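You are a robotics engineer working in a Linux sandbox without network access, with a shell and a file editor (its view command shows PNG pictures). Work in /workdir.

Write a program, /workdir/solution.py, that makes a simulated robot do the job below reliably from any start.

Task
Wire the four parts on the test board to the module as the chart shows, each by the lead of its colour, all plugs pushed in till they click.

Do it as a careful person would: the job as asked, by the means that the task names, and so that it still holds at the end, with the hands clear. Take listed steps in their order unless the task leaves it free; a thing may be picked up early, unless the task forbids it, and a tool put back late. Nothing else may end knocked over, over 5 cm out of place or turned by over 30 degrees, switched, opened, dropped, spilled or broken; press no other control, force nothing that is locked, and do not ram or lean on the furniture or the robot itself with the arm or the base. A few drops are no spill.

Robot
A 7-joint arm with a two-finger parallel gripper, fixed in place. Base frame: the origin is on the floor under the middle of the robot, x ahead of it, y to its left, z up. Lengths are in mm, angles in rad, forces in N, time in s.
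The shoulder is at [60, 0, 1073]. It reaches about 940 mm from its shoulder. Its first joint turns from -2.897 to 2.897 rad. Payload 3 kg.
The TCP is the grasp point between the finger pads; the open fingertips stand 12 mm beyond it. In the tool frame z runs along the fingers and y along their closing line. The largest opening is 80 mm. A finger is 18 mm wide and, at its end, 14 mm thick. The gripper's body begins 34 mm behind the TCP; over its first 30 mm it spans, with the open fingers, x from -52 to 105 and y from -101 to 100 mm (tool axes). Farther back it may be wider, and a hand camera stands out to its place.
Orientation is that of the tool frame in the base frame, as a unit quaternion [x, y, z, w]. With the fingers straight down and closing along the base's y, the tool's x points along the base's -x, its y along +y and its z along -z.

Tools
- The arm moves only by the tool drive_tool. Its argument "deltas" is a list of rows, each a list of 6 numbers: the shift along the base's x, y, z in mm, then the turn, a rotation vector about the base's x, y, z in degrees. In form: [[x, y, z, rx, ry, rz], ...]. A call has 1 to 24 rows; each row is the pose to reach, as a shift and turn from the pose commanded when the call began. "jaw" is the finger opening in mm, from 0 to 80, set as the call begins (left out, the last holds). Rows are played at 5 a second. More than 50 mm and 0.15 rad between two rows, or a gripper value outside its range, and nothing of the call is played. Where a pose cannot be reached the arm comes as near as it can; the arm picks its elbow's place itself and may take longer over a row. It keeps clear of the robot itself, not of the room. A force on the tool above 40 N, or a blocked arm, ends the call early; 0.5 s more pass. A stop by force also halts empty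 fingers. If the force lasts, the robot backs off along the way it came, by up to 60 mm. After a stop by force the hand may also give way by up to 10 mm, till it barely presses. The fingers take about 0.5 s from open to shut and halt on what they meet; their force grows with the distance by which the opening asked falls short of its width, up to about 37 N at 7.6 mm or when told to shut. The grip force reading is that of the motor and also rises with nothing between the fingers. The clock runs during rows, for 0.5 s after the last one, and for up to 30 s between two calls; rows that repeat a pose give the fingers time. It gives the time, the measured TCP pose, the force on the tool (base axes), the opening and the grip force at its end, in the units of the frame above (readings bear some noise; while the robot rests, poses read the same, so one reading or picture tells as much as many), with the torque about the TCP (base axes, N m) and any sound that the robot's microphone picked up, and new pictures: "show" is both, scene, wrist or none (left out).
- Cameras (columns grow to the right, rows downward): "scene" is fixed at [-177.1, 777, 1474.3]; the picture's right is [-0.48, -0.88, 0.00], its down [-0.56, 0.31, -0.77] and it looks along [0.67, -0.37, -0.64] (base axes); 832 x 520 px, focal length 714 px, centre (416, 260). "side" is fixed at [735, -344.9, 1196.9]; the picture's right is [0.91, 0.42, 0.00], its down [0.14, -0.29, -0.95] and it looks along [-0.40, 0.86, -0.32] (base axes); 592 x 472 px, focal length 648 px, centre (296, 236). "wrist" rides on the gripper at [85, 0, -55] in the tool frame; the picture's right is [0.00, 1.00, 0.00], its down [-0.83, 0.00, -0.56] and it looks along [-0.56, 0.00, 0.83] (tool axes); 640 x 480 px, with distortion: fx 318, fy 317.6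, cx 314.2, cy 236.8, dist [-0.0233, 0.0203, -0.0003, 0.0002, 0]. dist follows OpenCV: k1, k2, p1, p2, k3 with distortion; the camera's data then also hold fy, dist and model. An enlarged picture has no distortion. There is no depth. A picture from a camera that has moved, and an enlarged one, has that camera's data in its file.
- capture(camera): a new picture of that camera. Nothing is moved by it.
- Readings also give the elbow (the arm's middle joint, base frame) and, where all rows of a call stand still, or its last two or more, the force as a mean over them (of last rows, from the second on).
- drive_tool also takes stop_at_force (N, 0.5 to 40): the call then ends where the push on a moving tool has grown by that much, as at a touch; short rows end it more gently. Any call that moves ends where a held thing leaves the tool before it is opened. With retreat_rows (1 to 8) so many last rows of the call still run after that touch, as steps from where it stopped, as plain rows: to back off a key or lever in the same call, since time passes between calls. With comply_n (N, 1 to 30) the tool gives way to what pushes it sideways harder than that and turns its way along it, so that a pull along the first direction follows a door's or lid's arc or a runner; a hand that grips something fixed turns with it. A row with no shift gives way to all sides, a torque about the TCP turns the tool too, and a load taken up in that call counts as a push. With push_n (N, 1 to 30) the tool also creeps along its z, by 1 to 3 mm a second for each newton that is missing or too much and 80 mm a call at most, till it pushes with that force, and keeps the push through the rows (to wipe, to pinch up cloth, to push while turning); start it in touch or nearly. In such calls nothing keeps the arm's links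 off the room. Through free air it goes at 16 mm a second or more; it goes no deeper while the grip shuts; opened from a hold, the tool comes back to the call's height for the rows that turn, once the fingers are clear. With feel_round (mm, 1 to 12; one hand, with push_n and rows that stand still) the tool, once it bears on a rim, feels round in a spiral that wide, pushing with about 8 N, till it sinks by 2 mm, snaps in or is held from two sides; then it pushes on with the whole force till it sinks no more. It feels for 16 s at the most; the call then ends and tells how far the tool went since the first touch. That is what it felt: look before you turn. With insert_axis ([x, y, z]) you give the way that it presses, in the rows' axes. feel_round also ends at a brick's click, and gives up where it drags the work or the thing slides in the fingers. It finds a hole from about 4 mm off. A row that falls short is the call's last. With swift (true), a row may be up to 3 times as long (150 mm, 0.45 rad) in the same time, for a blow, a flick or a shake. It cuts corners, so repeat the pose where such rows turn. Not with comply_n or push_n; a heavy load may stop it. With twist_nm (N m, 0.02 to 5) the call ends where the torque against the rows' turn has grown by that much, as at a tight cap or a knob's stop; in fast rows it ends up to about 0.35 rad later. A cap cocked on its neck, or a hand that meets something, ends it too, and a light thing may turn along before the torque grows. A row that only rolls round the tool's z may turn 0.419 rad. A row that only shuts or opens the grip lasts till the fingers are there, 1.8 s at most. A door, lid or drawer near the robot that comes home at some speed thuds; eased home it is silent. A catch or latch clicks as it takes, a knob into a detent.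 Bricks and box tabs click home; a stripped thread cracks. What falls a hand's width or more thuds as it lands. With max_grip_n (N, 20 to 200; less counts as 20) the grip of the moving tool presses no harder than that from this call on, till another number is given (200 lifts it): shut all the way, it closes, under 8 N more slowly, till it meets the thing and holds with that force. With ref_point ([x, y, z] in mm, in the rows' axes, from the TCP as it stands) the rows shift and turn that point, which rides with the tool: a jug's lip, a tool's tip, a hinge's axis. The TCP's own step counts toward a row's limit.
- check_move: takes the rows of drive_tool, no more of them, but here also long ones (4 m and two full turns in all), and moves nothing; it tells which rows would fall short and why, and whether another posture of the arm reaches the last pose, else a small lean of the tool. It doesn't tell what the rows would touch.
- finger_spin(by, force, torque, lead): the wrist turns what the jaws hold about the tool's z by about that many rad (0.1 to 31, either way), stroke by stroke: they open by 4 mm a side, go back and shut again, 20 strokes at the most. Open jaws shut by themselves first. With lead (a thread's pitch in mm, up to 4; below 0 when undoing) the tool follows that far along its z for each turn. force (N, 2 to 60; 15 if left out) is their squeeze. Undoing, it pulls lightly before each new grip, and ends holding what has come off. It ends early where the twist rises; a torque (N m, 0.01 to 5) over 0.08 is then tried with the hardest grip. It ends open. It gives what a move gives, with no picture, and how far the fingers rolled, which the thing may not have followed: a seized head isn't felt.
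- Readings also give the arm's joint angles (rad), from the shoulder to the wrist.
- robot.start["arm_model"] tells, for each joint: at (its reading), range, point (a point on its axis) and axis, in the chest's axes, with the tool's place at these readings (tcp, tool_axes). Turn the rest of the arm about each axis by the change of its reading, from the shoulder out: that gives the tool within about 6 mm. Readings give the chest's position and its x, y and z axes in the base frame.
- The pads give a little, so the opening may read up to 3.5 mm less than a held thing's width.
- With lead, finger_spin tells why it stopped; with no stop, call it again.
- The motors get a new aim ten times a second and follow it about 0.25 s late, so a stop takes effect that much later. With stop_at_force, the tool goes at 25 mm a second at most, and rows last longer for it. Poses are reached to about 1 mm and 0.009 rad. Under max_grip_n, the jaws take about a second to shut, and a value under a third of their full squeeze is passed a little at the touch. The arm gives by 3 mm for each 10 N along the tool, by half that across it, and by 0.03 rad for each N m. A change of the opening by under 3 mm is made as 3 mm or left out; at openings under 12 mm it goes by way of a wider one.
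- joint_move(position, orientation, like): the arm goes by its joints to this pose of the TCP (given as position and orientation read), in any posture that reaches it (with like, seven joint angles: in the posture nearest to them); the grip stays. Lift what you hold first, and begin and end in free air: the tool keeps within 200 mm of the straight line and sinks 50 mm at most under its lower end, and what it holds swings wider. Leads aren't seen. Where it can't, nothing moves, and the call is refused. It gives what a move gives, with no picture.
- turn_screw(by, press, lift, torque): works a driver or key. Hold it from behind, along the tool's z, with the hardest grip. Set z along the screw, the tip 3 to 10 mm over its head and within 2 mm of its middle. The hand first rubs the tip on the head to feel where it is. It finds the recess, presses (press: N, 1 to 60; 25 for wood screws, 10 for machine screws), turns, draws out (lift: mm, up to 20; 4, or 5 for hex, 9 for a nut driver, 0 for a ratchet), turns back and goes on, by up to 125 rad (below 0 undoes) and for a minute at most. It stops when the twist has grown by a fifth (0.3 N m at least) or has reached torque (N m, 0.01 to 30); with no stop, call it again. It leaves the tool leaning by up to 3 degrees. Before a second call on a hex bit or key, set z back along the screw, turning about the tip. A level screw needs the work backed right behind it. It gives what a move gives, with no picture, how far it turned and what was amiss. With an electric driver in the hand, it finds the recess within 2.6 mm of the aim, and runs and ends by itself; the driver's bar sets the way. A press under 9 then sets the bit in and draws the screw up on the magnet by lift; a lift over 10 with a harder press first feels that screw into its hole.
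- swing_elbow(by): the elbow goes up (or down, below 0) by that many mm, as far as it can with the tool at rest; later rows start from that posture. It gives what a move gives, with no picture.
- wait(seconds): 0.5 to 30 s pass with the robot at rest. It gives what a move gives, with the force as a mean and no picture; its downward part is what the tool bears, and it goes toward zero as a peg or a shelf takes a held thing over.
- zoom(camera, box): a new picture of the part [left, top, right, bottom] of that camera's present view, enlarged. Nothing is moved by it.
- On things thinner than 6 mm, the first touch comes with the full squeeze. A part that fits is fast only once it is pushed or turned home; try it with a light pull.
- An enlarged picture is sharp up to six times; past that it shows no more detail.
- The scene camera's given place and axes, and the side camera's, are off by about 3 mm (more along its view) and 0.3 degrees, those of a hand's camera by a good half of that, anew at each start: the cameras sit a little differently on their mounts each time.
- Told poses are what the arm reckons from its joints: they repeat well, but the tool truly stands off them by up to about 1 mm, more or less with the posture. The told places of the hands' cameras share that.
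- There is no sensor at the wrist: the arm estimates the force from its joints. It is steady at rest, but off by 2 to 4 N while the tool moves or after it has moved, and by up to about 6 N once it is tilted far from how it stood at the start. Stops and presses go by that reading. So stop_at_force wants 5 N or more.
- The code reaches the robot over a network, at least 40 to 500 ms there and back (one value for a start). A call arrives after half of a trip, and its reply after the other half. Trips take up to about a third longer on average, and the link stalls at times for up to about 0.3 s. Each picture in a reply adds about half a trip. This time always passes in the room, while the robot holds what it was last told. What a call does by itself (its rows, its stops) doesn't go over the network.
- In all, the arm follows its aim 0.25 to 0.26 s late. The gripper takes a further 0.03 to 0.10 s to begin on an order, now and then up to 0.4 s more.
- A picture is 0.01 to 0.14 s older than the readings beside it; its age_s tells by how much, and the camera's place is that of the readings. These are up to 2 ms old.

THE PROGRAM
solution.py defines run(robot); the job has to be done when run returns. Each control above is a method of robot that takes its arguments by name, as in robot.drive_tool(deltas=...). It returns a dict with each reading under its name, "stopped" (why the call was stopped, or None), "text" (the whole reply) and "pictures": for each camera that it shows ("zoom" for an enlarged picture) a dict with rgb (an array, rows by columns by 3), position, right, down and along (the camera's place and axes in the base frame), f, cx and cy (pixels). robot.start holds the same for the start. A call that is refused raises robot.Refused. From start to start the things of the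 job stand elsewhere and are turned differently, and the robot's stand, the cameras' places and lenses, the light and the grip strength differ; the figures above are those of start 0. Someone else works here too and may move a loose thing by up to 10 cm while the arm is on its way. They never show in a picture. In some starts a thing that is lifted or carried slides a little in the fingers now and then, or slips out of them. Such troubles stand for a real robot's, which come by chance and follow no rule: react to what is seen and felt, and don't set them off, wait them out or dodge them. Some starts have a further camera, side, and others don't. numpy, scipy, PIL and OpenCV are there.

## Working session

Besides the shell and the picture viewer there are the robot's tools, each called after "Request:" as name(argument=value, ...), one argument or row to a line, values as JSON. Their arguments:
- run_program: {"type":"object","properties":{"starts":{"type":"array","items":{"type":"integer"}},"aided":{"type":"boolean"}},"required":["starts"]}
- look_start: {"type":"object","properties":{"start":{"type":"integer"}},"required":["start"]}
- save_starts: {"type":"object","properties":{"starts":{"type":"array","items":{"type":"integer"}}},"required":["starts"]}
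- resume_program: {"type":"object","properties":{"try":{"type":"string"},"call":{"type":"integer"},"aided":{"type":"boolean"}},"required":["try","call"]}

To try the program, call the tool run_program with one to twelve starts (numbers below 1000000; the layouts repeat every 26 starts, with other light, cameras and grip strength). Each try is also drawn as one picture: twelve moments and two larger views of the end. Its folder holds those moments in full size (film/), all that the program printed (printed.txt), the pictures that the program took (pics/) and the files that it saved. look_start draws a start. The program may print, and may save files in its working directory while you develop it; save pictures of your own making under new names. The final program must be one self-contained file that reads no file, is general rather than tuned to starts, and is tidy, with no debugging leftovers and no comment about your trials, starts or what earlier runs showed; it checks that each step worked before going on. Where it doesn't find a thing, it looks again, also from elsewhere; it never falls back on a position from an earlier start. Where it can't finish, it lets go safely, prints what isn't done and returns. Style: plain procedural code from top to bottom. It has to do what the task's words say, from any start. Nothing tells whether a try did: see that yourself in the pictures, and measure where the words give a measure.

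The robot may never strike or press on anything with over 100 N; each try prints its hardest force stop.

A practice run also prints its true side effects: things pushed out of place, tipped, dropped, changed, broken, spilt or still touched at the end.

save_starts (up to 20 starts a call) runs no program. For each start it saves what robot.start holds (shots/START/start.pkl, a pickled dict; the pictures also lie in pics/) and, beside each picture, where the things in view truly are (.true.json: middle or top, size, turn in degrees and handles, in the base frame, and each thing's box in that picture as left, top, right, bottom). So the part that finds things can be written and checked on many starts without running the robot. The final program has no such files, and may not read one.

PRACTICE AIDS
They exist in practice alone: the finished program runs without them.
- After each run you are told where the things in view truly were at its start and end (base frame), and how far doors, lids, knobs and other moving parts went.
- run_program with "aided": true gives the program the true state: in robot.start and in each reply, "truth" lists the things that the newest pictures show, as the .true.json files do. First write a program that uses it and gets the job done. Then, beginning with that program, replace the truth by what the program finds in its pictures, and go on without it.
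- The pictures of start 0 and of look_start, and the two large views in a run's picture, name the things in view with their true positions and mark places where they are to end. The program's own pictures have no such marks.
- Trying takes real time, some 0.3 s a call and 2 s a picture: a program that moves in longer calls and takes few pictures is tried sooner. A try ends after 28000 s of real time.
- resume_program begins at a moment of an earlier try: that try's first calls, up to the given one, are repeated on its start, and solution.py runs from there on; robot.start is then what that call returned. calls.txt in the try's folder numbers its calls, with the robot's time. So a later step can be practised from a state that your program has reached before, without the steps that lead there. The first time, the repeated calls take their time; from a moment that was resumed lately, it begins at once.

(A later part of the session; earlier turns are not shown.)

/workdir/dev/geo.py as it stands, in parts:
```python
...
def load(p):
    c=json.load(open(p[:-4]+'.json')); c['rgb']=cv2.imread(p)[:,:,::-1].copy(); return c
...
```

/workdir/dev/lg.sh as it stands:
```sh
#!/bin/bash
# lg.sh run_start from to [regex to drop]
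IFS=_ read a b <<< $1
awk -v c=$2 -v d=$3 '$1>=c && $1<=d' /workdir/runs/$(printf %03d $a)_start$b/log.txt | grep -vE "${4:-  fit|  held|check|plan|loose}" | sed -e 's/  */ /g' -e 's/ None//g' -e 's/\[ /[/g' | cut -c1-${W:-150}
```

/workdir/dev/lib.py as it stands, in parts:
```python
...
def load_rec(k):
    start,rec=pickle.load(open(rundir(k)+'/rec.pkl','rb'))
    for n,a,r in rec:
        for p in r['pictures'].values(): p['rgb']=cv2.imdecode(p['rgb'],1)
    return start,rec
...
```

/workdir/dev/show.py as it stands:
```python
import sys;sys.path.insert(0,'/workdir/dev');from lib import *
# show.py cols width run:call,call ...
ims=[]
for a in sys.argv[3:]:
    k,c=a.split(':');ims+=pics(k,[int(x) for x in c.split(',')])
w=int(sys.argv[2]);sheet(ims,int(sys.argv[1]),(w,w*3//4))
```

```bash
cd /workdir && dev/lg.sh 27_9 18 24; dev/lg.sh 26_22 42 48; dev/lg.sh 21_8 17 44; dev/lg.sh 21_8 80 112
```

```text
 19 75.4 play 4 {'jaw': 20.0} -> [-159.9 0.4 53.7 84.4 -0.2 -18.9] F [1.2 0.2 -0.2] gap 20.20 
 20 77.5 play 8 {'stop_at_force': 9} -> [-152.4 -0.5 33.1 84.4 -0. -18.8] F [-0.9 -0.5 0.5] gap 20.20 stopped in row 7: the force on the tool changed 
 21 78.7 play 15 {'stop_at_force': 18} -> [-152.2 -0.6 33.1 84.1 0.1 -18.8] F [-0.4 -0.6 0.2] gap 20.20 stopped in row 3: the force on the tool change
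 23 80.2 play 3 {'jaw': 0.0} -> [-152.7 -0.3 32.9 84.1 -0.2 -19.3] F [-0.1 -1. -1. ] gap 0.00 
 23 80.2 EV [-137.6 1.2 8.3 84.2 5. -89.4] -1 {'a': 6.5, 'press': 4} False gap 0.00 clear -0.38
 43 316.8 play 4 {'jaw': 20.0} -> [-95.5 110.4 53.7 -34.1 -0.1 -19.2] F [-0.7 1.8 0.1] gap 19.50 
 44 319.2 play 9 {'stop_at_force': 9} -> [-99. 104.7 36.5 -34.1 -0.1 -19.2] F [-2.9 1.3 1.2] gap 19.70 stopped in row 8: the force on the tool changed
 45 320.6 play 10 {'stop_at_force': 18} -> [-99.2 104.6 36.2 -34.4 -0. -19.3] F [-3.9 1.8 4.3] gap 20.00 stopped in row 4: the force on the tool chang
 47 322.5 play 3 {'jaw': 0.0} -> [-98.1 106.5 40.1 -34.3 0. -18.6] F [-4.6 3.9 7.8] gap 0.00 
 47 322.5 EV [-105.3 89.6 15. -34.2 28.8 59.8] -1 {'a': 6.5, 'press': 4, 'd': 11} False gap 0.00 clear -0.38
 17 32.2 play 13 {'jaw': 60.0} -> [-119.7 25. 107.1 82.6 -0.1 0.1] F [2.6 1.3 3.2] gap 60.00 
 19 34.4 play 4 {'jaw': 60.0} -> [-72.6 -40. 67.3 82.5 -0.1 0.1] F [1.6 1.5 0.7] gap 60.00 
 20 34.4 plug green [-73.4 -38.3 7.7 86. 2.5 -1.4] for -255.00
 21 34.4 grip [-77.3 -42.7 20.9 86.3 -7.5 -15.4] 24.10 [3. 0. -14.1 0. 10. 0. ] 1
 22 37.4 play 4 {'jaw': 24.1} -> [-84.6 -46.1 47.9 86.3 -7.3 -15.5] F [1.3 1.4 1.1] gap 24.00 
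 23 40.1 play 9 {'stop_at_force': 9} -> [-77.7 -42.4 20.6 86.3 -7.3 -15.4] F [0.4 -3. 1.5] gap 24.00 
 24 41.7 play 3 {'jaw': 0.0} -> [-77.7 -42.4 21.6 86.3 -7.3 -15.4] F [0.2 -1.9 3.6] gap 15.20 
 25 43.3 play 6 {} -> [-85.2 -45.5 66.7 86.2 -2.3 -4.2] F [2.5 0.1 0.3] gap 0.00 stopped in row 5: the held thing left the tool; the commanded pose is
 25 43.3 TROUBLE the plug was lost or held back on the way
 26 44.7 play 3 {} -> [-85.6 -45.1 105.4 86.2 -2.2 -4.3] F [1.8 0.8 0.1] gap 0.00 
 27 48.1 play 13 {'jaw': 80.0} -> [-120.1 0.2 300.1 0. 19.9 0.3] F [1.2 2.3 1. ] gap 79.60 
 29 52.9 play 14 {'jaw': 60.0} -> [-29. 15.3 106.8 90. -0. -0.1] F [1.4 0.8 1.2] gap 59.60 
 31 55.2 play 5 {'jaw': 60.0} -> [-84.5 -43. 67.5 89.9 -0. -0.1] F [1. 1.4 1.1] gap 59.60 
 32 55.2 plug green [-85.6 -39. 7.1 91.3 0.2 -0.8] for -255.00
 35 55.2 EV nudge 2044 [-64. -22.5 13.7 1.3 0. 0. ] [-102. -23.3 13.7 1.3 0. 0. ]
 36 64.0 play 16 {'jaw': 0.0} -> [-63.7 -22.2 53.7 1.3 0.1 0. ] F [1.9 0.9 0.3] gap 0.00 
 37 69.0 play 21 {'stop_at_force': 9} -> [-101.6 -23.1 13.8 1.4 0.1 0. ] F [2.1 0.5 1.8] gap 0.00 
 38 70.4 play 3 {} -> [-102. -22.4 54.4 1.4 0.1 0. ] F [1.9 1.8 -0.6] gap 0.00 
 39 72.9 play 8 {'jaw': 80.0} -> [-120.1 -0.1 300.1 0.1 19.8 0. ] F [0.1 2.1 1.3] gap 79.60 
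 41 77.2 play 11 {'jaw': 60.0} -> [-32.4 102. 106.5 -67.3 -0.1 -0.1] F [1. 1.3 2.3] gap 59.60 
 43 79.3 play 4 {'jaw': 60.0} -> [-105.3 135.2 67.1 -67.3 -0.1 0. ] F [-0.1 0.8 0.8] gap 59.60 
 44 79.3 plug red [-103. 132.2 6.9 -71. 0.4 0.7] for 255.00
 80 140.4 play 8 {'jaw': 80.0} -> [-120.1 -0.1 300.4 0.2 19.9 0.1] F [0.6 2.8 0.6] gap 79.60 
 82 145.4 play 15 {'jaw': 60.0} -> [-199.1 15. 107. 97.4 -0.1 -0.2] F [0.6 0.8 1.5] gap 59.60 
 84 147.6 play 4 {'jaw': 60.0} -> [-137.3 -36.1 67. 97.4 -0.1 -0.2] F [0.5 0.5 0.2] gap 59.60 
 85 147.6 plug green [-117.4 -43.6 6.9 109.4 0.8 0.1] for -21.00
 87 147.6 EV nudge 1410 [-123. -73.3 13.7 79.4 0. 0. ] [-116. -36. 13.7 79.4 0. 0. ]
 88 159.2 play 7 {'jaw': 0.0} -> [-122.9 -72.8 53.3 79.7 0.3 0.3] F [0.6 0.1 1.2] gap 0.00 
 89 162.3 play 21 {'stop_at_force': 9} -> [-122.5 -73.5 17.9 79.7 0.3 0.3] F [2.3 0.8 3.7] gap 0.00 stopped in row 12: the force on the tool changed b
 90 163.8 play 3 {} -> [-123.2 -73.5 57. 79.7 0.3 0.3] F [4.2 1.3 0.4] gap 0.00 
 91 167.4 play 14 {'jaw': 80.0} -> [-120.3 -0.4 299.4 -0.1 19.8 -0.3] F [1.9 1.8 1.5] gap 80.00 
 93 172.6 play 15 {'jaw': 60.0} -> [-90.6 28.8 106.3 97.5 -0. -0.1] F [0.8 0.1 0.8] gap 60.00 
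 95 174.7 play 4 {'jaw': 60.0} -> [-137.8 -35.8 66.9 97.4 0.1 -0.1] F [1.6 -1.6 0.6] gap 60.00 
 96 174.7 plug green [-136.8 -35.8 7. 95.6 -0.4 -0.9] for -21.00
 98 174.7 EV nudge 29 [-142.9 -65.5 13.7 95.6 0. 0. ] [-146.6 -27.7 13.7 95.6 0. 0. ]
 99 182.1 play 5 {'jaw': 0.0} -> [-142.9 -64.7 53.3 95.7 0. 0. ] F [2.2 0.6 2.2] gap 0.00 
100 185.2 play 21 {'stop_at_force': 9} -> [-141.5 -67.7 19.2 95.7 -0. -0.1] F [0.3 0.4 3.8] gap 0.00 stopped in row 11: the force on the tool changed 
101 186.6 play 3 {} -> [-141.9 -67.9 58.6 95.7 0.1 -0. ] F [-0.2 0.6 1. ] gap 0.00 
102 190.8 play 17 {'jaw': 80.0} -> [-120.6 0.3 300.3 -0. 20.1 -0. ] F [-0.5 1.6 0.9] gap 80.00 
104 196.9 play 21 {'jaw': 60.0} -> [-210. 51.3 150.1 151.4 4.6 0.1] F [1.4 1.3 1.4] gap 60.00 
105 199.1 play 7 {'jaw': 60.0} -> [-235. 66.2 107.2 195. 0.2 -0.1] F [1.8 -0.6 1.9] gap 60.00 
107 201.3 play 4 {'jaw': 60.0} -> [-192.9 134.7 66.7 194.9 0.2 -0.1] F [2.3 -0.5 2.8] gap 60.00 
108 201.3 plug yellow [-229.1 137.6 7. 185.8 1. 0.6] for 63.00
109 201.3 grip [-224.9 138.1 15. 185.7 -9. 0.6] 22.00 [3. 0. -8.5 0. 10. 0. ] 1
110 206.4 play 3 {'jaw': 22.0} -> [-220.8 138.6 42.7 185.6 -8.8 0.8] F [1.6 1.8 2.7] gap 22.00 
111 209.2 play 9 {'stop_at_force': 9} -> [-224.6 137.9 17.7 185.6 -9.3 0.6] F [1.8 -0.1 2.2] gap 22.00 stopped in row 9: the force on the tool changed
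112 210.8 play 3 {'jaw': 0.0} -> [-224.5 137.9 17.9 185.6 -9.4 0.5] F [2. -0.3 2.3] gap 15.20 
```

```bash
cd /workdir && python3 - <<'EOF'
import sys;sys.path.insert(0,'dev');from lib import *
s,rec=load_rec('27_9')
for c in (19,20,21,43,44): print(c,rec[c-1][2]['text'][:900],'\n')
EOF
python3 dev/show.py 3 480 27_9:18,22,46
```

```text
19 time_s: 75.4
position: [366.9, 437.8, 793.8]
orientation: [0.892, -0.422, 0.069, -0.149]
wrist_force: [0.7, 1.0, -0.2]
wrist_torque: [0.1, -0.01, -0.07]
finger_gap: 20.2
grasp_force: 0.0
joint angles: [1.025, 0.482, -0.176, 2.36, -0.864, -0.026, -0.508]
elbow: [186.2, 179.1, 1316.0]
joints allow a turn about the tool's z of: [4.363, -3.491]
chest position: [-0.1, -0.1, 1073.1]
chest axes: [[1.0, 0.0, 0.0], [0.0, 1.0, 0.0], [0.0, 0.0, 1.0]] 

20 time_s: 77.5
position: [372.8, 442.5, 773.2]
orientation: [0.892, -0.422, 0.07, -0.148]
wrist_force: [-0.3, -1.0, 0.5]
wrist_torque: [0.16, -0.25, 0.05]
finger_gap: 20.2
grasp_force: 0.2
joint angles: [1.054, 0.555, -0.209, 2.311, -0.871, -0.058, -0.489]
elbow: [191.0, 195.9, 1299.0]
joints allow a turn about the tool's z of: [4.363, -3.491]
chest position: [-0.1, -0.0, 1073.1]
chest axes: [[1.0, 0.0, 0.0], [0.0, 1.0, -0.0001], [0.0, 0.0001, 1.0]]
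stopped in row 7: the force on the tool changed by as much as was asked; the commanded pose now lies on the row's line, as far along as the tool got 

21 time_s: 78.7
position: [373.0, 442.5, 773.2]
orientation: [0.891, -0.424, 0.071, -0.147]
wrist_force: [0.2, -0.7, 0.2]
wrist_torque: [-0.06, -0.17, 0.02]
finger_gap: 20.2
grasp_force: 0.1
joint angles: [1.054, 0.555, -0.209, 2.311, -0.869, -0.054, -0.485]
elbow: [191.0, 195.9, 1299.0]
joints allow a turn about the tool's z of: [4.363, -3.491]
chest position: [-0.1, -0.1, 1073.1]
chest axes: [[1.0, 0.0, 0.0], [0.0, 1.0, 0.0], [0.0, 0.0, 1.0]]
stopped in row 3: the force on the tool changed by as much as was asked; the commanded pose now lies on the row's line, as far along as the tool got 

43 time_s: 102.6
position: [368.0, 442.5, 794.0]
orientation: [0.876, -0.453, 0.077, -0.146]
wrist_force: [1.1, -1.4, -0.5]
wrist_torque: [0.26, -0.1, 0.12]
finger_gap: 20.4
grasp_force: 0.1
joint angles: [1.101, 0.487, -0.227, 2.354, -0.784, -0.009, -0.487]
elbow: [176.1, 186.9, 1314.9]
joints allow a turn about the tool's z of: [4.189, -3.491]
chest position: [-0.1, -0.2, 1073.1]
chest axes: [[1.0, 0.0, 0.0], [0.0, 1.0, 0.0001], [0.0, -0.0001, 1.0]] 

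44 time_s: 105.0
position: [375.3, 448.6, 772.5]
orientation: [0.876, -0.453, 0.077, -0.145]
wrist_force: [-0.1, -0.6, -0.5]
wrist_torque: [-0.05, 0.05, -0.01]
finger_gap: 20.4
grasp_force: 0.0
joint angles: [1.11, 0.564, -0.241, 2.3, -0.782, -0.037, -0.475]
elbow: [183.1, 202.9, 1296.7]
joints allow a turn about the tool's z of: [4.189, -3.491]
chest position: [-0.1, -0.1, 1073.1]
chest axes: [[1.0, 0.0, 0.0], [0.0, 1.0, 0.0], [0.0, 0.0, 1.0]]
stopped in row 9: the force on the tool changed by as much as was asked; the commanded pose now lies on the row's line, as far along as the tool got 
```

View /workdir/runs/027_start9/film.png

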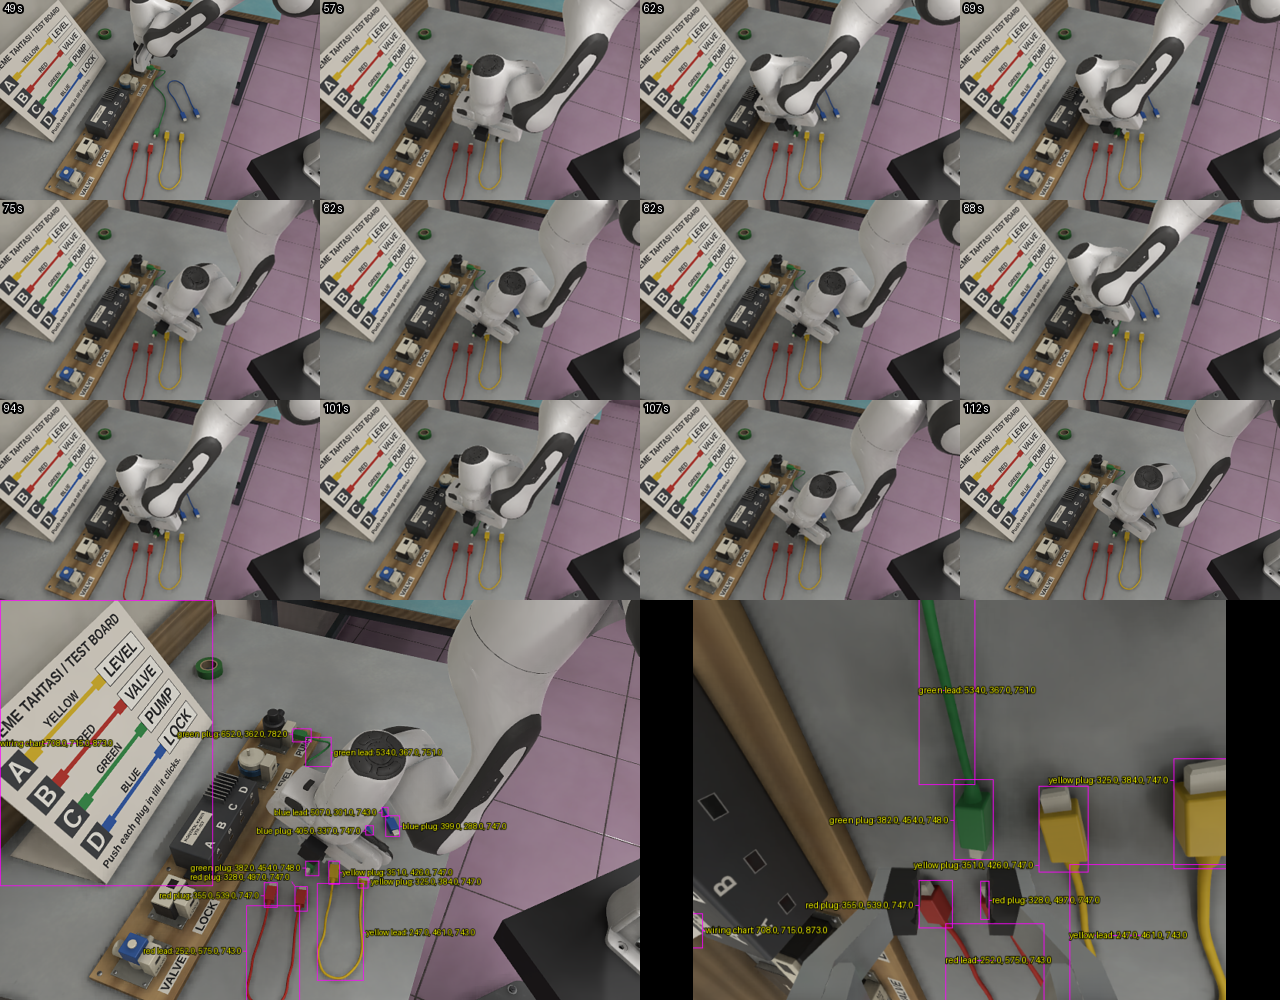

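```bash
cd /workdir && python3 - <<'EOF'
import sys,glob,pickle,numpy as np
np.set_printoptions(precision=2,suppress=True,linewidth=200)
rows=[]
for d in sorted(glob.glob('runs/0*_start*')):
    try: s,rec=pickle.load(open(d+'/rec.pkl','rb'))
    except Exception as e: continue
    if 'arm_model' in s and not rows: print([ (np.round(j['range'],2)) for j in s['arm_model']['joints']] if isinstance(s['arm_model'],dict) and 'joints' in s['arm_model'] else s['arm_model'])
    for i,(n,k,r) in enumerate(rec):
        if n=='drive_tool' and 'stop_at_force' in k:
            miss=np.linalg.norm(np.array(k['deltas'][-1][:3]))
            rows.append((d[5:],i+1,k['stop_at_force'],r['joint angles'][5],bool(r['stopped']),r['position'][2]-740,r['wrist_force'],r['finger_gap']))
q=np.array([r[3] for r in rows]);st=np.array([r[4] for r in rows])
for lo,hi in ((-1,-.15),(-.15,-.08),(-.08,.08),(.08,.15),(.15,.3),(.3,.6),(.6,3)):
    m=(q>=lo)&(q<hi);print(lo,hi,m.sum(),st[m].sum())
for r in rows:
    if r[4]: print(r[0],r[1],r[2],'q6',r[3],'z %.1f'%r[5],r[6],r[7])
EOF
```

```text
{'at': [0.82833, -0.17907, 0.00785, 2.24083, 0.0014, 1.07966, 0.83462], 'range': [[-2.86234, 2.86234], [-1.72788, 1.72788], [-2.86234, 2.86234], [0.10472, 3.03687], [-2.86234, 2.86234], [-0.57596, 3.12414], [-3.64774, 2.07694]], 'point': [[60.0, 0.0, 0.0], [60.0, 0.0, 0.0], [22.0, -41.5, 311.0], [76.4, 18.8, 325.6], [329.6, 298.8, 217.3], [329.6, 298.8, 217.3], [388.6, 364.1, 110.3]], 'axis': [[0.0, 0.0, 1.0], [-0.7368, 0.6761, 0.0], [-0.1204, -0.1312, 0.984], [-0.742, 0.6704, -0.0014], [0.5917, 0.6538, -0.4716], [-0.7415, 0.6709, -0.0002], [0.0002, -0.0001, -1.0]], 'slides': [False, False, False, False, False, False, False], 'tcp': [388.7, 364.0, 10.3], 'tool_axes': [[-1.0, -0.0007, -0.0002], [-0.0007, 1.0, -0.0001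], [0.0002, -0.0001, -1.0]]}
{'at': [0.42324, -0.68173, 0.0171, 2.70683, 0.01292, 1.11614, 0.4311], 'range': [[-2.86234, 2.86234], [-1.72788, 1.72788], [-2.86234, 2.86234], [0.10472, 3.03687], [-2.86234, 2.86234], [-0.57596, 3.12414], [-3.64774, 2.07694]], 'point': [[60.0, 0.0, 0.0], [60.0, 0.0, 0.0], [-121.5, -81.8, 245.4], [-63.7, -54.2, 297.4], [282.2, 106.1, 202.9], [282.2, 106.1, 202.9], [362.1, 143.0, 95.9]], 'axis': [[0.0, 0.0, 1.0], [-0.4108, 0.9117, 0.0], [-0.5745, -0.2588, 0.7765], [-0.4229, 0.9061, -0.0108], [0.8162, 0.3757, -0.439], [-0.4178, 0.9086, 0.0007], [-0.0002, 0.0007, -1.0]], 'slides': [False, False, False, False, False, False, False], 'tcp': [362.1, 143.0, -4.1], 'tool_axes': [[-1.0, 0.0001, 0.0002], [0.0001, 1.0, 0.0007], [-0.0002, 0.0007, -1.0]]}
{'at': [0.13142, -0.14347, 0.01239, 2.34642, 0.00262, 0.93846, 0.1412], 'range': [[-2.86234, 2.86234], [-1.72788, 1.72788], [-2.86234, 2.86234], [0.10472, 3.03687], [-2.86234, 2.86234], [-0.57596, 3.12414], [-3.64774, 2.07694]], 'point': [[60.0, 0.0, 0.0], [60.0, 0.0, 0.0], [15.2, -5.9, 312.8], [96.0, 5.8, 324.5], [450.9, 56.9, 164.2], [450.9, 56.9, 164.2], [538.0, 69.4, 57.2]], 'axis': [[0.0, 0.0, 1.0], [-0.1311, 0.9914, 0.0], [-0.1417, -0.0187, 0.9897], [-0.1432, 0.9897, -0.0018], [0.7985, 0.1145, -0.591], [-0.1416, 0.9899, 0.0004], [-0.0001, 0.0004, -1.0]], 'slides': [False, False, False, False, False, False, False], 'tcp': [538.0, 69.4, -42.8], 'tool_axes': [[-1.0, -0.0009, 0.0001], [-0.0009, 1.0, 0.0004], [-0.0001, 0.0004, -1.0]]}
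{'at': [0.31276, -0.31259, 0.00192, 2.51589, 0.0007, 0.93829, 0.31329], 'range': [[-2.86234, 2.86234], [-1.72788, 1.72788], [-2.86234, 2.86234], [0.10472, 3.03687], [-2.86234, 2.86234], [-0.57596, 3.12414], [-3.64774, 2.07694]], 'point': [[60.0, 0.0, 0.0], [60.0, 0.0, 0.0], [-32.5, -29.9, 300.7], [42.2, -5.6, 326.1], [383.1, 105.2, 165.6], [383.1, 105.2, 165.6], [466.8, 132.4, 58.6]], 'axis': [[0.0, 0.0, 1.0], [-0.3077, 0.9515, 0.0], [-0.2926, -0.0946, 0.9516], [-0.3094, 0.9509, -0.0006], [0.7671, 0.2492, -0.5912], [-0.309, 0.9511, 0.0], [0.0001, 0.0, -1.0]], 'slides': [False, False, False, False, False, False, False], 'tcp': [466.8, 132.4, -41.4], 'tool_axes': [[-1.0, -0.0008, 0.0], [-0.0008, 1.0, 0.0], [0.0001, 0.0, -1.0]]}
{'at': [0.50405, -0.2803, 0.00367, 2.52427, 0.00052, 0.8978, 0.50527], 'range': [[-2.86234, 2.86234], [-1.72788, 1.72788], [-2.86234, 2.86234], [0.10472, 3.03687], [-2.86234, 2.86234], [-0.57596, 3.12414], [-3.64774, 2.07694]], 'point': [[60.0, 0.0, 0.0], [60.0, 0.0, 0.0], [-16.6, -42.2, 303.7], [52.7, -3.7, 326.5], [360.1, 167.1, 151.6], [360.1, 167.1, 151.6], [437.1, 209.8, 44.6]], 'axis': [[0.0, 0.0, 1.0], [-0.483, 0.8756, 0.0], [-0.2423, -0.1337, 0.961], [-0.4862, 0.8739, -0.001], [0.6836, 0.3796, -0.6234], [-0.4858, 0.8741, -0.0005], [0.0002, -0.0005, -1.0]], 'slides': [False, False, False, False, False, False, False], 'tcp': [437.1, 209.8, -55.4], 'tool_axes': [[-1.0, -0.0021, -0.0002], [-0.0021, 1.0, -0.0005], [0.0002, -0.0005, -1.0]]}
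{'at': [0.29025, -0.71768, -0.03019, 2.60647, -0.02112, 1.25123, 0.27297], 'range': [[-2.86234, 2.86234], [-1.72788, 1.72788], [-2.86234, 2.86234], [0.10472, 3.03687], [-2.86234, 2.86234], [-0.57596, 3.12414], [-3.64774, 2.07694]], 'point': [[60.0, 0.0, 0.0], [60.0, 0.0, 0.0], [-139.1, -59.5, 238.1], [-78.9, -44.1, 292.3], [297.5, 60.0, 250.5], [297.5, 60.0, 250.5], [382.4, 83.8, 143.6]], 'axis': [[0.0, 0.0, 1.0], [-0.2861, 0.9582, 0.0], [-0.6301, -0.1882, 0.7534], [-0.2643, 0.9642, 0.0198], [0.9143, 0.257, -0.3129], [-0.2707, 0.9627, -0.0002], [0.0013, 0.0001, -1.0]], 'slides': [False, False, False, False, False, False, False], 'tcp': [382.5, 83.8, 43.6], 'tool_axes': [[-1.0, -0.0012, -0.0013], [-0.0012, 1.0, 0.0001], [0.0013, 0.0001, -1.0]]}
{'at': [0.63338, -0.38485, 0.03124, 2.36108, 0.01274, 1.16483, 0.65712], 'range': [[-2.86234, 2.86234], [-1.72788, 1.72788], [-2.86234, 2.86234], [0.10472, 3.03687], [-2.86234, 2.86234], [-0.57596, 3.12414], [-3.64774, 2.07694]], 'point': [[60.0, 0.0, 0.0], [60.0, 0.0, 0.0], [-35.6, -70.2, 292.9], [24.5, -22.9, 323.8], [329.0, 213.4, 248.1], [329.0, 213.4, 248.1], [398.7, 267.1, 141.1]], 'axis': [[0.0, 0.0, 1.0], [-0.5918, 0.8061, 0.0], [-0.3026, -0.2221, 0.9269], [-0.6148, 0.7886, -0.0117], [0.7274, 0.5613, -0.3947], [-0.6109, 0.7917, 0.0], [0.0003, 0.0002, -1.0]], 'slides': [False, False, False, False, False, False, False], 'tcp': [398.7, 267.2, 41.1], 'tool_axes': [[-1.0, -0.0001, -0.0003], [-0.0001, 1.0, 0.0002], [0.0003, 0.0002, -1.0]]}
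{'at': [0.70389, -0.23911, 0.0288, 2.31658, 0.00628, 1.06378, 0.7271], 'range': [[-2.86234, 2.86234], [-1.72788, 1.72788], [-2.86234, 2.86234], [0.10472, 3.03687], [-2.86234, 2.86234], [-0.57596, 3.12414], [-3.64774, 2.07694]], 'point': [[60.0, 0.0, 0.0], [60.0, 0.0, 0.0], [2.9, -48.5, 307.0], [62.5, 5.2, 326.5], [342.5, 255.8, 212.3], [342.5, 255.8, 212.3], [408.3, 314.3, 105.3]], 'axis': [[0.0, 0.0, 1.0], [-0.6473, 0.7623, 0.0], [-0.1806, -0.1533, 0.9715], [-0.6683, 0.7438, -0.0068], [0.6526, 0.5819, -0.4853], [-0.6661, 0.7459, -0.0014], [0.0011, -0.0008, -1.0]], 'slides': [False, False, False, False, False, False, False], 'tcp': [408.4, 314.2, 5.3], 'tool_axes': [[-1.0, -0.0018, -0.0011], [-0.0018, 1.0, -0.0008], [0.0011, -0.0008, -1.0]]}
{'at': [0.14242, -0.51749, 0.01152, 2.57035, 0.00489, 1.08891, 0.14923], 'range': [[-2.86234, 2.86234], [-1.72788, 1.72788], [-2.86234, 2.86234], [0.10472, 3.03687], [-2.86234, 2.86234], [-0.57596, 3.12414], [-3.64774, 2.07694]], 'point': [[60.0, 0.0, 0.0], [60.0, 0.0, 0.0], [-94.7, -22.2, 274.6], [-23.9, -11.1, 315.4], [350.3, 45.8, 210.5], [350.3, 45.8, 210.5], [437.3, 58.8, 103.5]], 'axis': [[0.0, 0.0, 1.0], [-0.1419, 0.9899, 0.0], [-0.4897, -0.0702, 0.8691], [-0.1517, 0.9884, -0.0057], [0.8762, 0.1318, -0.4636], [-0.1494, 0.9888, -0.0013], [0.0, -0.0013, -1.0]], 'slides': [False, False, False, False, False, False, False], 'tcp': [437.3, 58.6, 3.5], 'tool_axes': [[-1.0, -0.0007, 0.0001], [-0.0007, 1.0, -0.0013], [0.0, -0.0013, -1.0]]}
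-1 -0.15 3 0
-0.15 -0.08 6 0
-0.08 0.08 23 3
0.08 0.15 16 2
0.15 0.3 89 4
0.3 0.6 280 15
0.6 3 212 119
009_start0 30 7 q6 0.853 z 55.8 [-2.9, -1.6, 0.7] 14.9
009_start0 36 7 q6 0.852 z 55.0 [-1.4, -2.7, 0.8] 14.8
009_start0 40 7 q6 1.011 z 56.7 [-3.5, -1.7, -1.2] 14.8
009_start0 46 7 q6 0.969 z 55.9 [0.2, -0.9, 0.4] 14.8
009_start0 52 7 q6 1.007 z 56.6 [-1.5, -2.4, 0.6] 14.8
009_start0 72 7 q6 0.724 z 49.8 [-2.6, -2.2, 0.2] 15.1
009_start0 76 7 q6 0.684 z 50.1 [-2.6, -2.0, 0.7] 15.1
009_start0 81 7 q6 0.686 z 50.3 [-0.5, -0.9, 1.4] 15.1
009_start0 87 7 q6 0.688 z 50.1 [-2.0, -1.6, 1.4] 15.1
009_start0 93 7 q6 0.672 z 50.1 [0.6, -1.6, 1.3] 15.1
009_start0 160 7 q6 0.695 z 49.2 [-4.0, -3.7, 0.0] 15.1
009_start0 166 7 q6 0.698 z 49.4 [-3.1, -3.5, 1.9] 15.1
009_start0 172 7 q6 0.696 z 49.2 [1.0, -1.4, 3.6] 15.1
009_start0 194 7 q6 0.702 z 50.0 [-0.8, 1.2, -1.2] 15.1
009_start0 200 7 q6 0.712 z 50.3 [-3.5, -3.1, 0.6] 15.1
009_start0 206 7 q6 0.712 z 50.1 [0.6, -1.0, 0.4] 15.1
009_start0 212 7 q6 0.703 z 49.4 [-3.4, -1.9, 2.7] 15.1
009_start0 218 7 q6 0.752 z 50.4 [-1.4, -2.6, 1.2] 15.1
009_start0 257 7 q6 0.738 z 49.8 [-1.8, -3.0, 0.4] 15.1
009_start0 263 7 q6 0.737 z 49.8 [-1.6, -2.6, 0.3] 15.1
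009_start0 269 7 q6 0.749 z 50.0 [-1.5, -3.7, 1.1] 15.1
009_start0 273 7 q6 0.733 z 49.9 [-2.1, -2.5, 0.6] 15.1
009_start0 277 7 q6 0.73 z 50.1 [-1.3, -3.1, 0.4] 15.1
009_start0 299 7 q6 0.71 z 49.6 [-2.4, -2.6, 0.6] 15.1
009_start0 322 7 q6 0.73 z 50.3 [-1.7, -2.8, 1.0] 15.1
009_start0 328 7 q6 0.737 z 50.5 [-1.8, -2.4, 0.6] 15.1
009_start0 332 7 q6 0.733 z 50.1 [-0.1, -0.9, 0.6] 15.1
009_start0 338 7 q6 0.744 z 50.5 [-2.9, -3.0, 1.3] 15.1
009_start0 344 7 q6 0.737 z 50.5 [-1.4, -2.5, 1.7] 15.1
009_start0 366 7 q6 0.702 z 50.4 [-0.4, -1.1, -0.1] 15.2
009_start0 371 7 q6 0.733 z 50.7 [-1.8, -1.8, -0.1] 15.1
009_start0 377 7 q6 0.721 z 50.7 [0.8, 0.2, -0.4] 15.1
009_start0 382 7 q6 0.714 z 49.7 [-1.1, -0.3, 0.2] 15.1
009_start0 388 7 q6 0.73 z 50.7 [-2.2, -2.7, 0.5] 15.1
009_start0 410 7 q6 0.756 z 49.4 [-1.2, -0.3, 1.3] 15.1
009_start0 431 7 q6 0.899 z 50.0 [-2.3, -3.8, -0.5] 15.1
009_start0 437 7 q6 0.894 z 49.9 [-3.2, -2.3, 0.7] 15.1
009_start0 443 7 q6 0.906 z 50.2 [-1.1, -3.1, 0.0] 15.1
009_start0 448 7 q6 0.881 z 49.4 [0.4, -1.4, 0.0] 15.1
009_start0 454 7 q6 0.88 z 49.7 [-0.8, -0.8, 0.8] 15.1
009_start0 475 7 q6 0.721 z 55.7 [-2.2, -3.8, 0.5] 14.8
009_start0 479 7 q6 0.716 z 55.7 [-2.0, -1.7, 0.3] 14.8
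009_start0 485 7 q6 0.724 z 56.2 [-2.9, -1.4, 1.3] 14.8
009_start0 491 7 q6 0.682 z 55.7 [-2.1, -2.7, -0.3] 14.8
009_start0 497 7 q6 0.689 z 55.8 [-1.8, -2.1, 1.1] 14.8
009_start0 519 7 q6 0.661 z 50.5 [-2.7, -1.1, -1.0] 15.2
009_start0 525 7 q6 0.661 z 50.7 [-2.1, -1.5, 1.2] 15.2
009_start0 530 7 q6 0.642 z 50.7 [-3.4, -3.0, -0.6] 15.2
009_start0 536 7 q6 0.62 z 50.2 [-0.9, -2.3, 0.9] 15.2
009_start0 542 7 q6 0.632 z 50.5 [-2.2, -2.8, -0.6] 15.2
009_start0 563 7 q6 0.175 z 52.2 [-1.7, -0.8, -0.5] 14.8
009_start0 568 7 q6 0.178 z 52.1 [-1.9, 0.0, 0.2] 14.8
009_start0 574 7 q6 0.155 z 53.1 [-0.9, -2.4, 0.1] 14.8
009_start0 579 7 q6 0.136 z 51.5 [-1.7, -1.9, 2.1] 14.8
009_start0 585 7 q6 0.134 z 52.4 [-0.7, -0.6, 1.7] 14.8
009_start3 31 7 q6 0.988 z 55.4 [-0.2, -0.4, 0.3] 15.2
009_start3 37 7 q6 1.005 z 56.0 [-0.3, -1.8, -1.8] 14.8
009_start3 43 7 q6 0.984 z 56.2 [0.7, -0.1, -1.1] 14.8
009_start3 49 7 q6 0.848 z 55.3 [0.1, 0.4, -0.2] 14.8
009_start3 70 7 q6 0.791 z 50.3 [-2.5, -2.8, -0.8] 15.2
009_start3 76 7 q6 0.778 z 50.0 [-3.0, -3.1, -1.5] 15.2
009_start3 82 7 q6 0.78 z 51.0 [-0.1, -1.9, -0.9] 15.2
009_start3 88 7 q6 0.717 z 49.6 [-0.9, 0.0, 0.1] 15.2
009_start3 93 7 q6 0.763 z 50.5 [-1.0, 0.4, -0.5] 15.2
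009_start3 115 7 q6 0.857 z 50.7 [-1.1, -0.4, 0.7] 15.2
009_start3 121 7 q6 0.374 z 46.7 [-1.6, -0.5, -0.3] 15.2
009_start3 127 7 q6 0.365 z 47.4 [-1.5, 0.1, -2.1] 15.2
009_start3 133 7 q6 0.845 z 50.7 [-2.0, -1.5, 0.1] 15.2
009_start3 155 7 q6 0.876 z 52.4 [-1.4, -0.7, 0.8] 15.2
009_start3 160 7 q6 0.874 z 52.2 [-1.3, -1.8, -0.2] 15.2
009_start3 166 7 q6 0.876 z 52.5 [-0.3, -1.9, -1.6] 15.2
009_start3 170 7 q6 0.866 z 52.3 [-2.3, -2.0, 0.2] 15.2
009_start3 176 7 q6 0.864 z 52.2 [-2.3, -0.6, -0.3] 15.2
009_start3 179 7 q6 0.524 z 20.6 [0.1, -0.8, 0.3] 15.2
009_start3 198 7 q6 0.808 z 49.8 [-0.6, -2.0, -0.7] 15.2
009_start3 204 7 q6 0.796 z 49.7 [-2.8, -3.5, -0.6] 15.2
009_start3 210 7 q6 0.81 z 50.1 [2.5, -0.7, -1.6] 15.2
009_start3 215 7 q6 0.778 z 49.8 [-0.8, -0.7, 1.7] 15.2
009_start3 221 7 q6 0.803 z 49.9 [-2.4, -2.9, 1.6] 15.2
009_start3 243 7 q6 0.866 z 51.1 [-2.5, -3.0, -0.9] 15.2
009_start3 249 7 q6 0.859 z 51.0 [-1.9, 1.2, -2.3] 15.2
009_start3 255 7 q6 0.867 z 51.2 [-1.7, -1.9, -1.6] 15.2
009_start3 261 7 q6 0.853 z 51.1 [-2.6, -2.5, -0.5] 15.2
009_start3 267 7 q6 0.871 z 51.1 [-2.3, -1.4, -1.5] 15.2
009_start3 287 7 q6 0.808 z 49.6 [-0.2, -0.4, -1.2] 15.2
009_start3 308 7 q6 1.002 z 55.1 [0.8, -0.6, -0.5] 15.2
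009_start3 313 7 q6 0.993 z 55.0 [-1.3, -2.4, -0.5] 15.2
009_start3 318 7 q6 0.998 z 56.1 [-0.4, -0.6, -2.5] 15.2
009_start3 323 7 q6 0.951 z 55.2 [-2.1, 0.1, 0.6] 15.2
009_start3 329 7 q6 0.937 z 54.3 [-0.8, -1.5, -1.7] 15.2
009_start3 351 7 q6 0.984 z 56.8 [-3.1, -2.6, -0.8] 14.8
009_start3 357 7 q6 0.965 z 57.0 [0.4, 0.1, -2.5] 14.8
009_start3 361 7 q6 0.962 z 57.2 [-3.2, -1.4, -0.9] 14.8
009_start3 367 7 q6 0.955 z 57.1 [-3.1, -3.0, 0.0] 14.8
009_start3 372 7 q6 0.953 z 56.9 [-5.0, -1.4, -0.8] 14.8
009_start4 29 7 q6 0.74 z 56.3 [-3.6, -0.4, 0.1] 14.8
009_start4 33 7 q6 0.735 z 55.9 [-1.4, -1.6, -0.9] 14.8
009_start4 39 7 q6 0.723 z 56.5 [-2.2, -1.5, 0.5] 15.1
009_start4 43 7 q6 0.695 z 56.0 [-0.9, 0.3, 1.7] 14.8
009_start4 49 7 q6 0.693 z 55.9 [-1.5, -1.6, -0.3] 14.8
009_start4 71 7 q6 0.737 z 56.4 [-1.6, -0.8, -1.2] 14.8
009_start4 77 7 q6 0.73 z 56.1 [-1.4, -0.8, -0.9] 14.8
009_start4 83 7 q6 0.731 z 56.3 [-1.1, -0.5, -1.3] 14.8
009_start4 89 7 q6 0.731 z 56.1 [1.1, 0.9, 0.0] 14.8
009_start4 93 7 q6 0.735 z 56.1 [-2.3, -0.2, -0.3] 14.8
009_start4 115 7 q6 0.792 z 56.8 [-0.2, -1.2, 0.8] 14.8
009_start4 121 7 q6 0.775 z 56.7 [-1.1, 0.2, 0.3] 14.8
009_start4 127 7 q6 0.778 z 57.8 [0.2, -0.3, -1.5] 14.8
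009_start4 131 7 q6 0.698 z 56.3 [1.2, 0.3, 0.7] 14.8
009_start4 137 7 q6 0.73 z 56.9 [-0.9, 0.0, 0.4] 14.8
009_start4 212 7 q6 0.667 z 50.1 [-0.5, -0.4, 1.0] 15.1
009_start4 218 7 q6 0.674 z 50.3 [-0.8, 0.3, -0.2] 15.1
009_start4 224 7 q6 0.649 z 50.0 [0.5, 0.9, -0.7] 15.1
009_start4 228 7 q6 0.661 z 50.1 [-1.2, -1.2, -0.2] 15.1
009_start4 256 7 q6 0.695 z 50.9 [-0.4, 2.0, -0.5] 15.1
009_start4 275 7 q6 0.417 z 16.7 [0.9, -0.2, 1.3] 15.1
009_start4 299 7 q6 0.696 z 50.7 [-2.0, -0.8, -0.8] 15.1
009_start4 305 7 q6 0.698 z 50.9 [-2.4, 0.1, -0.6] 15.1
010_start21 179 7 q6 0.34 z 20.4 [2.4, -0.8, -0.7] 15.1
011_start11 85 7 q6 0.377 z 24.4 [0.2, 0.2, 1.5] 15.0
011_start13 30 7 q6 0.428 z 23.5 [1.2, -1.4, 2.3] 15.7
011_start2 143 9 q6 0.833 z 26.3 [1.3, -2.4, -1.0] 21.8
011_start2 156 9 q6 0.871 z 24.3 [2.9, -0.5, -0.5] 21.4
011_start2 209 9 q6 0.812 z 27.3 [0.6, -0.2, 0.9] 21.8
011_start2 221 9 q6 0.752 z 25.1 [1.3, -1.5, 0.4] 22.4
011_start2 264 9 q6 0.923 z 24.1 [1.5, -1.2, 1.8] 23.1
011_start5 262 7 q6 0.349 z 29.0 [3.3, -0.6, 2.8] 13.0
021_start2 105 9 q6 0.721 z 18.6 [2.1, -1.5, 0.4] 0.0
021_start22 352 7 q6 0.361 z 37.5 [-2.3, -0.1, 0.9] 15.0
021_start22 439 9 q6 0.19 z 23.0 [-3.0, -0.4, 1.3] 22.1
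021_start8 89 9 q6 0.525 z 18.1 [1.1, 2.2, 3.7] 0.0
021_start8 100 9 q6 0.482 z 19.4 [-0.1, 0.5, 3.8] 0.0
021_start8 111 9 q6 0.6 z 17.9 [1.3, 1.2, 2.2] 22.0
021_start8 208 9 q6 0.55 z 16.2 [-0.6, 1.2, 6.2] 0.0
021_start8 219 9 q6 0.539 z 27.3 [0.0, 0.4, 3.8] 21.6
021_start8 231 9 q6 0.475 z 19.8 [1.1, 0.6, 1.0] 0.0
021_start8 243 9 q6 0.471 z 22.3 [0.3, 0.8, 2.3] 0.0
021_start8 253 9 q6 0.658 z 25.6 [-1.7, 0.6, 2.9] 21.6
026_start22 44 9 q6 1.026 z 36.9 [-3.0, -1.1, 1.2] 19.7
026_start22 45 18 q6 1.031 z 36.6 [-4.0, -1.5, 4.3] 20.0
027_start9 20 9 q6 -0.058 z 33.2 [-0.3, -1.0, 0.5] 20.2
027_start9 21 18 q6 -0.054 z 33.2 [0.2, -0.7, 0.2] 20.2
027_start9 44 9 q6 -0.037 z 32.5 [-0.1, -0.6, -0.5] 20.4
```

```bash
cd /workdir && python3 - <<'EOF'
import glob,re,numpy as np
out=[]
for d in sorted(glob.glob('runs/010_*')+glob.glob('runs/011_*')+glob.glob('runs/021_*')):
    L=open(d+'/log.txt').read().splitlines()
    for i,l in enumerate(L):
        m=re.search(r' grip \[(.*?)\] ([\d.]+) \[(.*?)\]( \d+)?',l)
        if not m or (m.group(4) and int(m.group(4))>1): continue
        g=np.array(m.group(1).split(),float);h=np.array(m.group(3).split(),float)
        if abs(g[5])<5 or abs(h[5])>45: continue
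        plug=next(x for x in L[i::-1] if re.search(r' plug \w+ \[',x));p=np.array(re.search(r'\[(.*?)\]',plug).group(1).split(),float)
        if abs(p[5])>10 or abs(p[4])>10: continue
        rest=L[i+1:i+80];res='?'
        gap=next((re.search(r'gap ([\d.]+)',x).group(1) for x in rest if "'jaw': 0.0" in x),'-')
        for x in rest:
            if 'TROUBLE' in x: res=x.split('TROUBLE')[1][:25];break
            if ' aim ' in x: res=re.search(r'\[(.*?)\]',x).group(1);break
        out.append((h[2],'%s x%.0f yaw%.0f z%.1f pitch%.0f roll%.0f rise%.1f gap%s | %s'%(d[6:].replace('_start',':'),p[0],p[3],g[2],g[4],g[5],-h[2],gap,re.sub(' +',' ',res))))
for _,s in sorted(out): print(s)
EOF
```

```text
11:2 x-187 yaw-124 z20.1 pitch-20 roll-11 rise18.5 gap15.30 |  10.9 0.1 -19.1 0.6 17.9 0.3
21:2 x-188 yaw-131 z19.4 pitch-21 roll-8 rise18.5 gap15.30 | ?
21:20 x-139 yaw-100 z20.0 pitch-19 roll-8 rise16.7 gap15.10 |  9.5 0.4 -17.9 0.4 16.3 4.3
11:14 x-81 yaw79 z20.2 pitch-11 roll-13 rise14.9 gap15.00 |  3.6 0.2 -15.8 -0.6 9.7 5.8
11:5 x-75 yaw84 z21.2 pitch-10 roll-11 rise14.9 gap14.80 |  3. 0.1 -15.8 -0.2 9.1 2. 
11:6 x-78 yaw92 z20.1 pitch-11 roll-13 rise14.9 gap15.60 |  3.4 -0. -15.9 0. 7. -0.4
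21:5 x-75 yaw84 z20.9 pitch-10 roll-11 rise14.9 gap15.10 |  2.8 0.5 -16. -0.7 9.1 7.9
11:13 x-78 yaw-100 z21.1 pitch0 roll12 rise14.4 gap15.90 |  the plug is not seen in 
11:4 x-94 yaw98 z20.1 pitch-11 roll-13 rise14.4 gap15.10 |  1.2 0.2 -14.9 -0.1 10.3 6. 
11:6 x-72 yaw-92 z19.9 pitch-10 roll12 rise14.4 gap15.30 |  -0. -0. -12.2 -0.2 7.8 -1.4
21:20 x-95 yaw-115 z21.8 pitch1 roll11 rise14.4 gap15.40 |  -0.4 -0.7 -15. -0.1 -0.7 -8.9
21:22 x-66 yaw-94 z21.1 pitch0 roll15 rise14.4 gap16.10 |  3.7 -1. -14. -0.1 -1.5 -16.8
11:10 x-92 yaw91 z20.4 pitch-10 roll-15 rise14.1 gap14.80 |  4. 0.3 -18.6 -0.7 -3.4 3.4
11:14 x-79 yaw-100 z19.6 pitch-10 roll12 rise14.1 gap14.80 |  3.6 -0.1 -14.8 0.1 6.4 -1.5
21:18 x-72 yaw83 z20.7 pitch-8 roll-11 rise14.1 gap15.70 |  3.5 0.3 -15.3 -0.4 7.3 7.1
21:8 x-73 yaw86 z20.9 pitch-8 roll-15 rise14.1 gap15.20 |  the plug was lost or hel
11:11 x-94 yaw121 z20.9 pitch-10 roll8 rise13.9 gap15.30 |  the plug is not seen in 
21:18 x-83 yaw-67 z19.4 pitch-10 roll9 rise13.8 gap15.40 |  6. -0.4 -13.6 -0.4 9.3 -5.5
10:0 x-77 yaw-77 z19.7 pitch1 roll15 rise13.6 gap15.20 |  -3.6 -0.4 -13.2 -0.1 0.3 -5.3
10:15 x-74 yaw-102 z20.4 pitch0 roll12 rise13.6 gap15.90 |  -4.2 -0.6 -13.1 0.3 0.7 -12.6
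10:21 x-74 yaw-80 z20.0 pitch1 roll14 rise13.6 gap15.10 |  -3.1 -0.4 -13.4 -0.1 -0.6 -5.5
11:8 x-73 yaw86 z19.9 pitch1 roll-15 rise13.6 gap15.20 |  2. 0.3 -12.3 0.3 0.1 6.2
21:16 x-77 yaw98 z19.5 pitch-0 roll-14 rise13.6 gap14.90 |  2.8 0.1 -12. 0.5 0.5 4.2
21:19 x-81 yaw-103 z19.2 pitch-9 roll11 rise13.6 gap15.10 |  9.4 -0.5 -14.9 -0.6 9.8 -2.8
21:5 x-81 yaw-90 z20.4 pitch1 roll12 rise13.6 gap15.50 |  2.5 -0.3 -14.8 -0.2 0.5 -2.8
11:10 x-80 yaw-76 z19.3 pitch-10 roll10 rise13.3 gap15.10 |  3.3 -0.4 -14.1 0.8 8.3 -5.7
11:12 x-93 yaw75 z19.5 pitch-10 roll-11 rise13.3 gap15.40 |  1.7 0.2 -13.8 -0.6 9.3 4.5
11:13 x-96 yaw89 z19.3 pitch-10 roll-11 rise13.3 gap15.10 |  4.1 0.2 -14.2 -0.5 8.9 5.4
11:2 x-96 yaw-86 z19.4 pitch-10 roll11 rise13.3 gap15.30 |  3.6 -0.2 -13.6 0.5 7.6 -4.9
21:19 x-83 yaw65 z19.4 pitch-10 roll-11 rise13.3 gap15.30 |  2.7 0.2 -14.1 -0.4 10.4 6.3
21:8 x-117 yaw108 z17.9 pitch-9 roll-7 rise13.3 gap0.00 |  the fingers did not get 
10:21 x-84 yaw64 z19.6 pitch1 roll-14 rise12.8 gap15.10 |  3.5 0. -14.8 0.1 -0. 0.2
10:3 x-82 yaw88 z19.3 pitch0 roll-14 rise12.8 gap15.50 |  2.3 0.2 -12.9 0.2 -1.2 4.8
10:7 x-76 yaw91 z19.8 pitch2 roll-14 rise12.8 gap15.60 |  2.7 0. -14. -0.5 -0.3 8.3
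11:11 x-86 yaw-96 z19.4 pitch0 roll12 rise12.8 gap15.90 |  2.4 0. -12.5 0.6 0.6 -9.8
11:11 x-88 yaw118 z19.4 pitch0 roll-14 rise12.8 gap15.90 |  the plug was lost or hel
11:5 x-81 yaw-90 z19.5 pitch0 roll12 rise12.8 gap15.50 |  2.4 -0. -13.2 0.4 0.9 -6.8
11:9 x-75 yaw94 z19.1 pitch0 roll-14 rise12.8 gap15.70 |  2.9 0. -13.3 -0.5 0.7 7.9
21:17 x-80 yaw81 z19.3 pitch0 roll-14 rise12.8 gap14.70 |  3.9 0.1 -13.1 0.2 0.5 2.1
21:20 x-74 yaw102 z19.5 pitch0 roll-14 rise12.8 gap15.10 |  3.5 0. -11.8 0.4 0.7 0.4
21:9 x-76 yaw94 z19.1 pitch0 roll-14 rise12.8 gap15.40 |  3.9 0.5 -13.4 -0. 0.1 7.8
11:6 x-150 yaw-99 z18.5 pitch-10 roll-6 rise12.5 gap15.40 |  2.1 0.2 -12.6 -0.4 9. 3.3
21:20 x-90 yaw-99 z19.0 pitch-9 roll11 rise12.5 gap15.10 |  2.6 -0.1 -12.3 0.2 7.8 -1.8
10:0 x-159 yaw-104 z18.4 pitch1 roll-11 rise12.0 gap15.10 |  2.1 0. -12.6 -0.2 -1.6 2.1
10:10 x-92 yaw91 z19.3 pitch0 roll-11 rise12.0 gap15.10 |  3.5 0.1 -11.5 0.1 0.4 1.6
11:4 x-86 yaw-96 z19.4 pitch1 roll14 rise12.0 gap15.40 |  2.5 -0.3 -13.6 -0.4 0.6 -3.9
21:22 x-98 yaw112 z18.7 pitch1 roll-11 rise12.0 gap15.80 |  4.2 0.4 -12.8 -0.4 -0.1 8.6
11:2 x-96 yaw71 z17.9 pitch-10 roll-8 rise11.7 gap15.60 |  3.4 0.1 -11.7 -0.4 9.3 4.1
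11:4 x-140 yaw-102 z17.7 pitch-9 roll8 rise11.7 gap15.40 |  2.8 -0.2 -12. 0.5 10. -3.2
21:16 x-97 yaw-106 z17.7 pitch-10 roll8 rise11.7 gap15.10 |  1.9 -0.2 -11.1 0.3 8.6 -2.7
10:10 x-87 yaw-65 z17.3 pitch-0 roll6 rise11.2 gap15.10 |  2.7 -0.3 -10.4 -0.4 -1.2 -2.4
11:2 x-215 yaw-123 z17.8 pitch-10 roll6 rise11.2 gap13.30 |  the fingers did not get 
21:2 x-96 yaw-86 z18.1 pitch0 roll11 rise11.2 gap15.60 |  0.1 -0.4 -12.2 -0.3 0.4 -6.6
21:2 x-96 yaw71 z17.6 pitch-10 roll-7 rise10.9 gap15.60 |  3.5 0.2 -11.9 -0.2 9. 4.3
11:2 x-103 yaw-119 z17.8 pitch-7 roll8 rise10.6 gap15.60 |  5.6 -0.4 -11.4 -0.4 8. -3.1
10:10 x-80 yaw-76 z17.3 pitch-0 roll6 rise10.4 gap15.10 |  2.6 0. -9.6 0. 2.7 -0.9
10:3 x-70 yaw-79 z17.1 pitch0 roll8 rise10.4 gap15.50 |  2.2 -0.2 -9.6 -0.3 0.3 -3.4
11:2 x-187 yaw-124 z17.6 pitch-10 roll-6 rise10.1 gap15.30 |  the fingers did not get 
10:0 x-99 yaw80 z16.6 pitch0 roll-7 rise9.6 gap15.10 |  3.7 0. -9.6 0.1 -2.2 -0.1
10:7 x-100 yaw-89 z16.2 pitch1 roll6 rise8.8 gap15.30 |  2.4 -0.2 -8.7 -0.2 -0.2 -2.9
21:8 x-14 yaw10 z49.9 pitch-10 roll-17 rise8.5 gap16.00 |  the plug was lost or hel
21:8 x-16 yaw10 z52.7 pitch-5 roll-7 rise8.5 gap15.20 |  2.4 -0.1 -9.5 0. 9.6 3.7
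```

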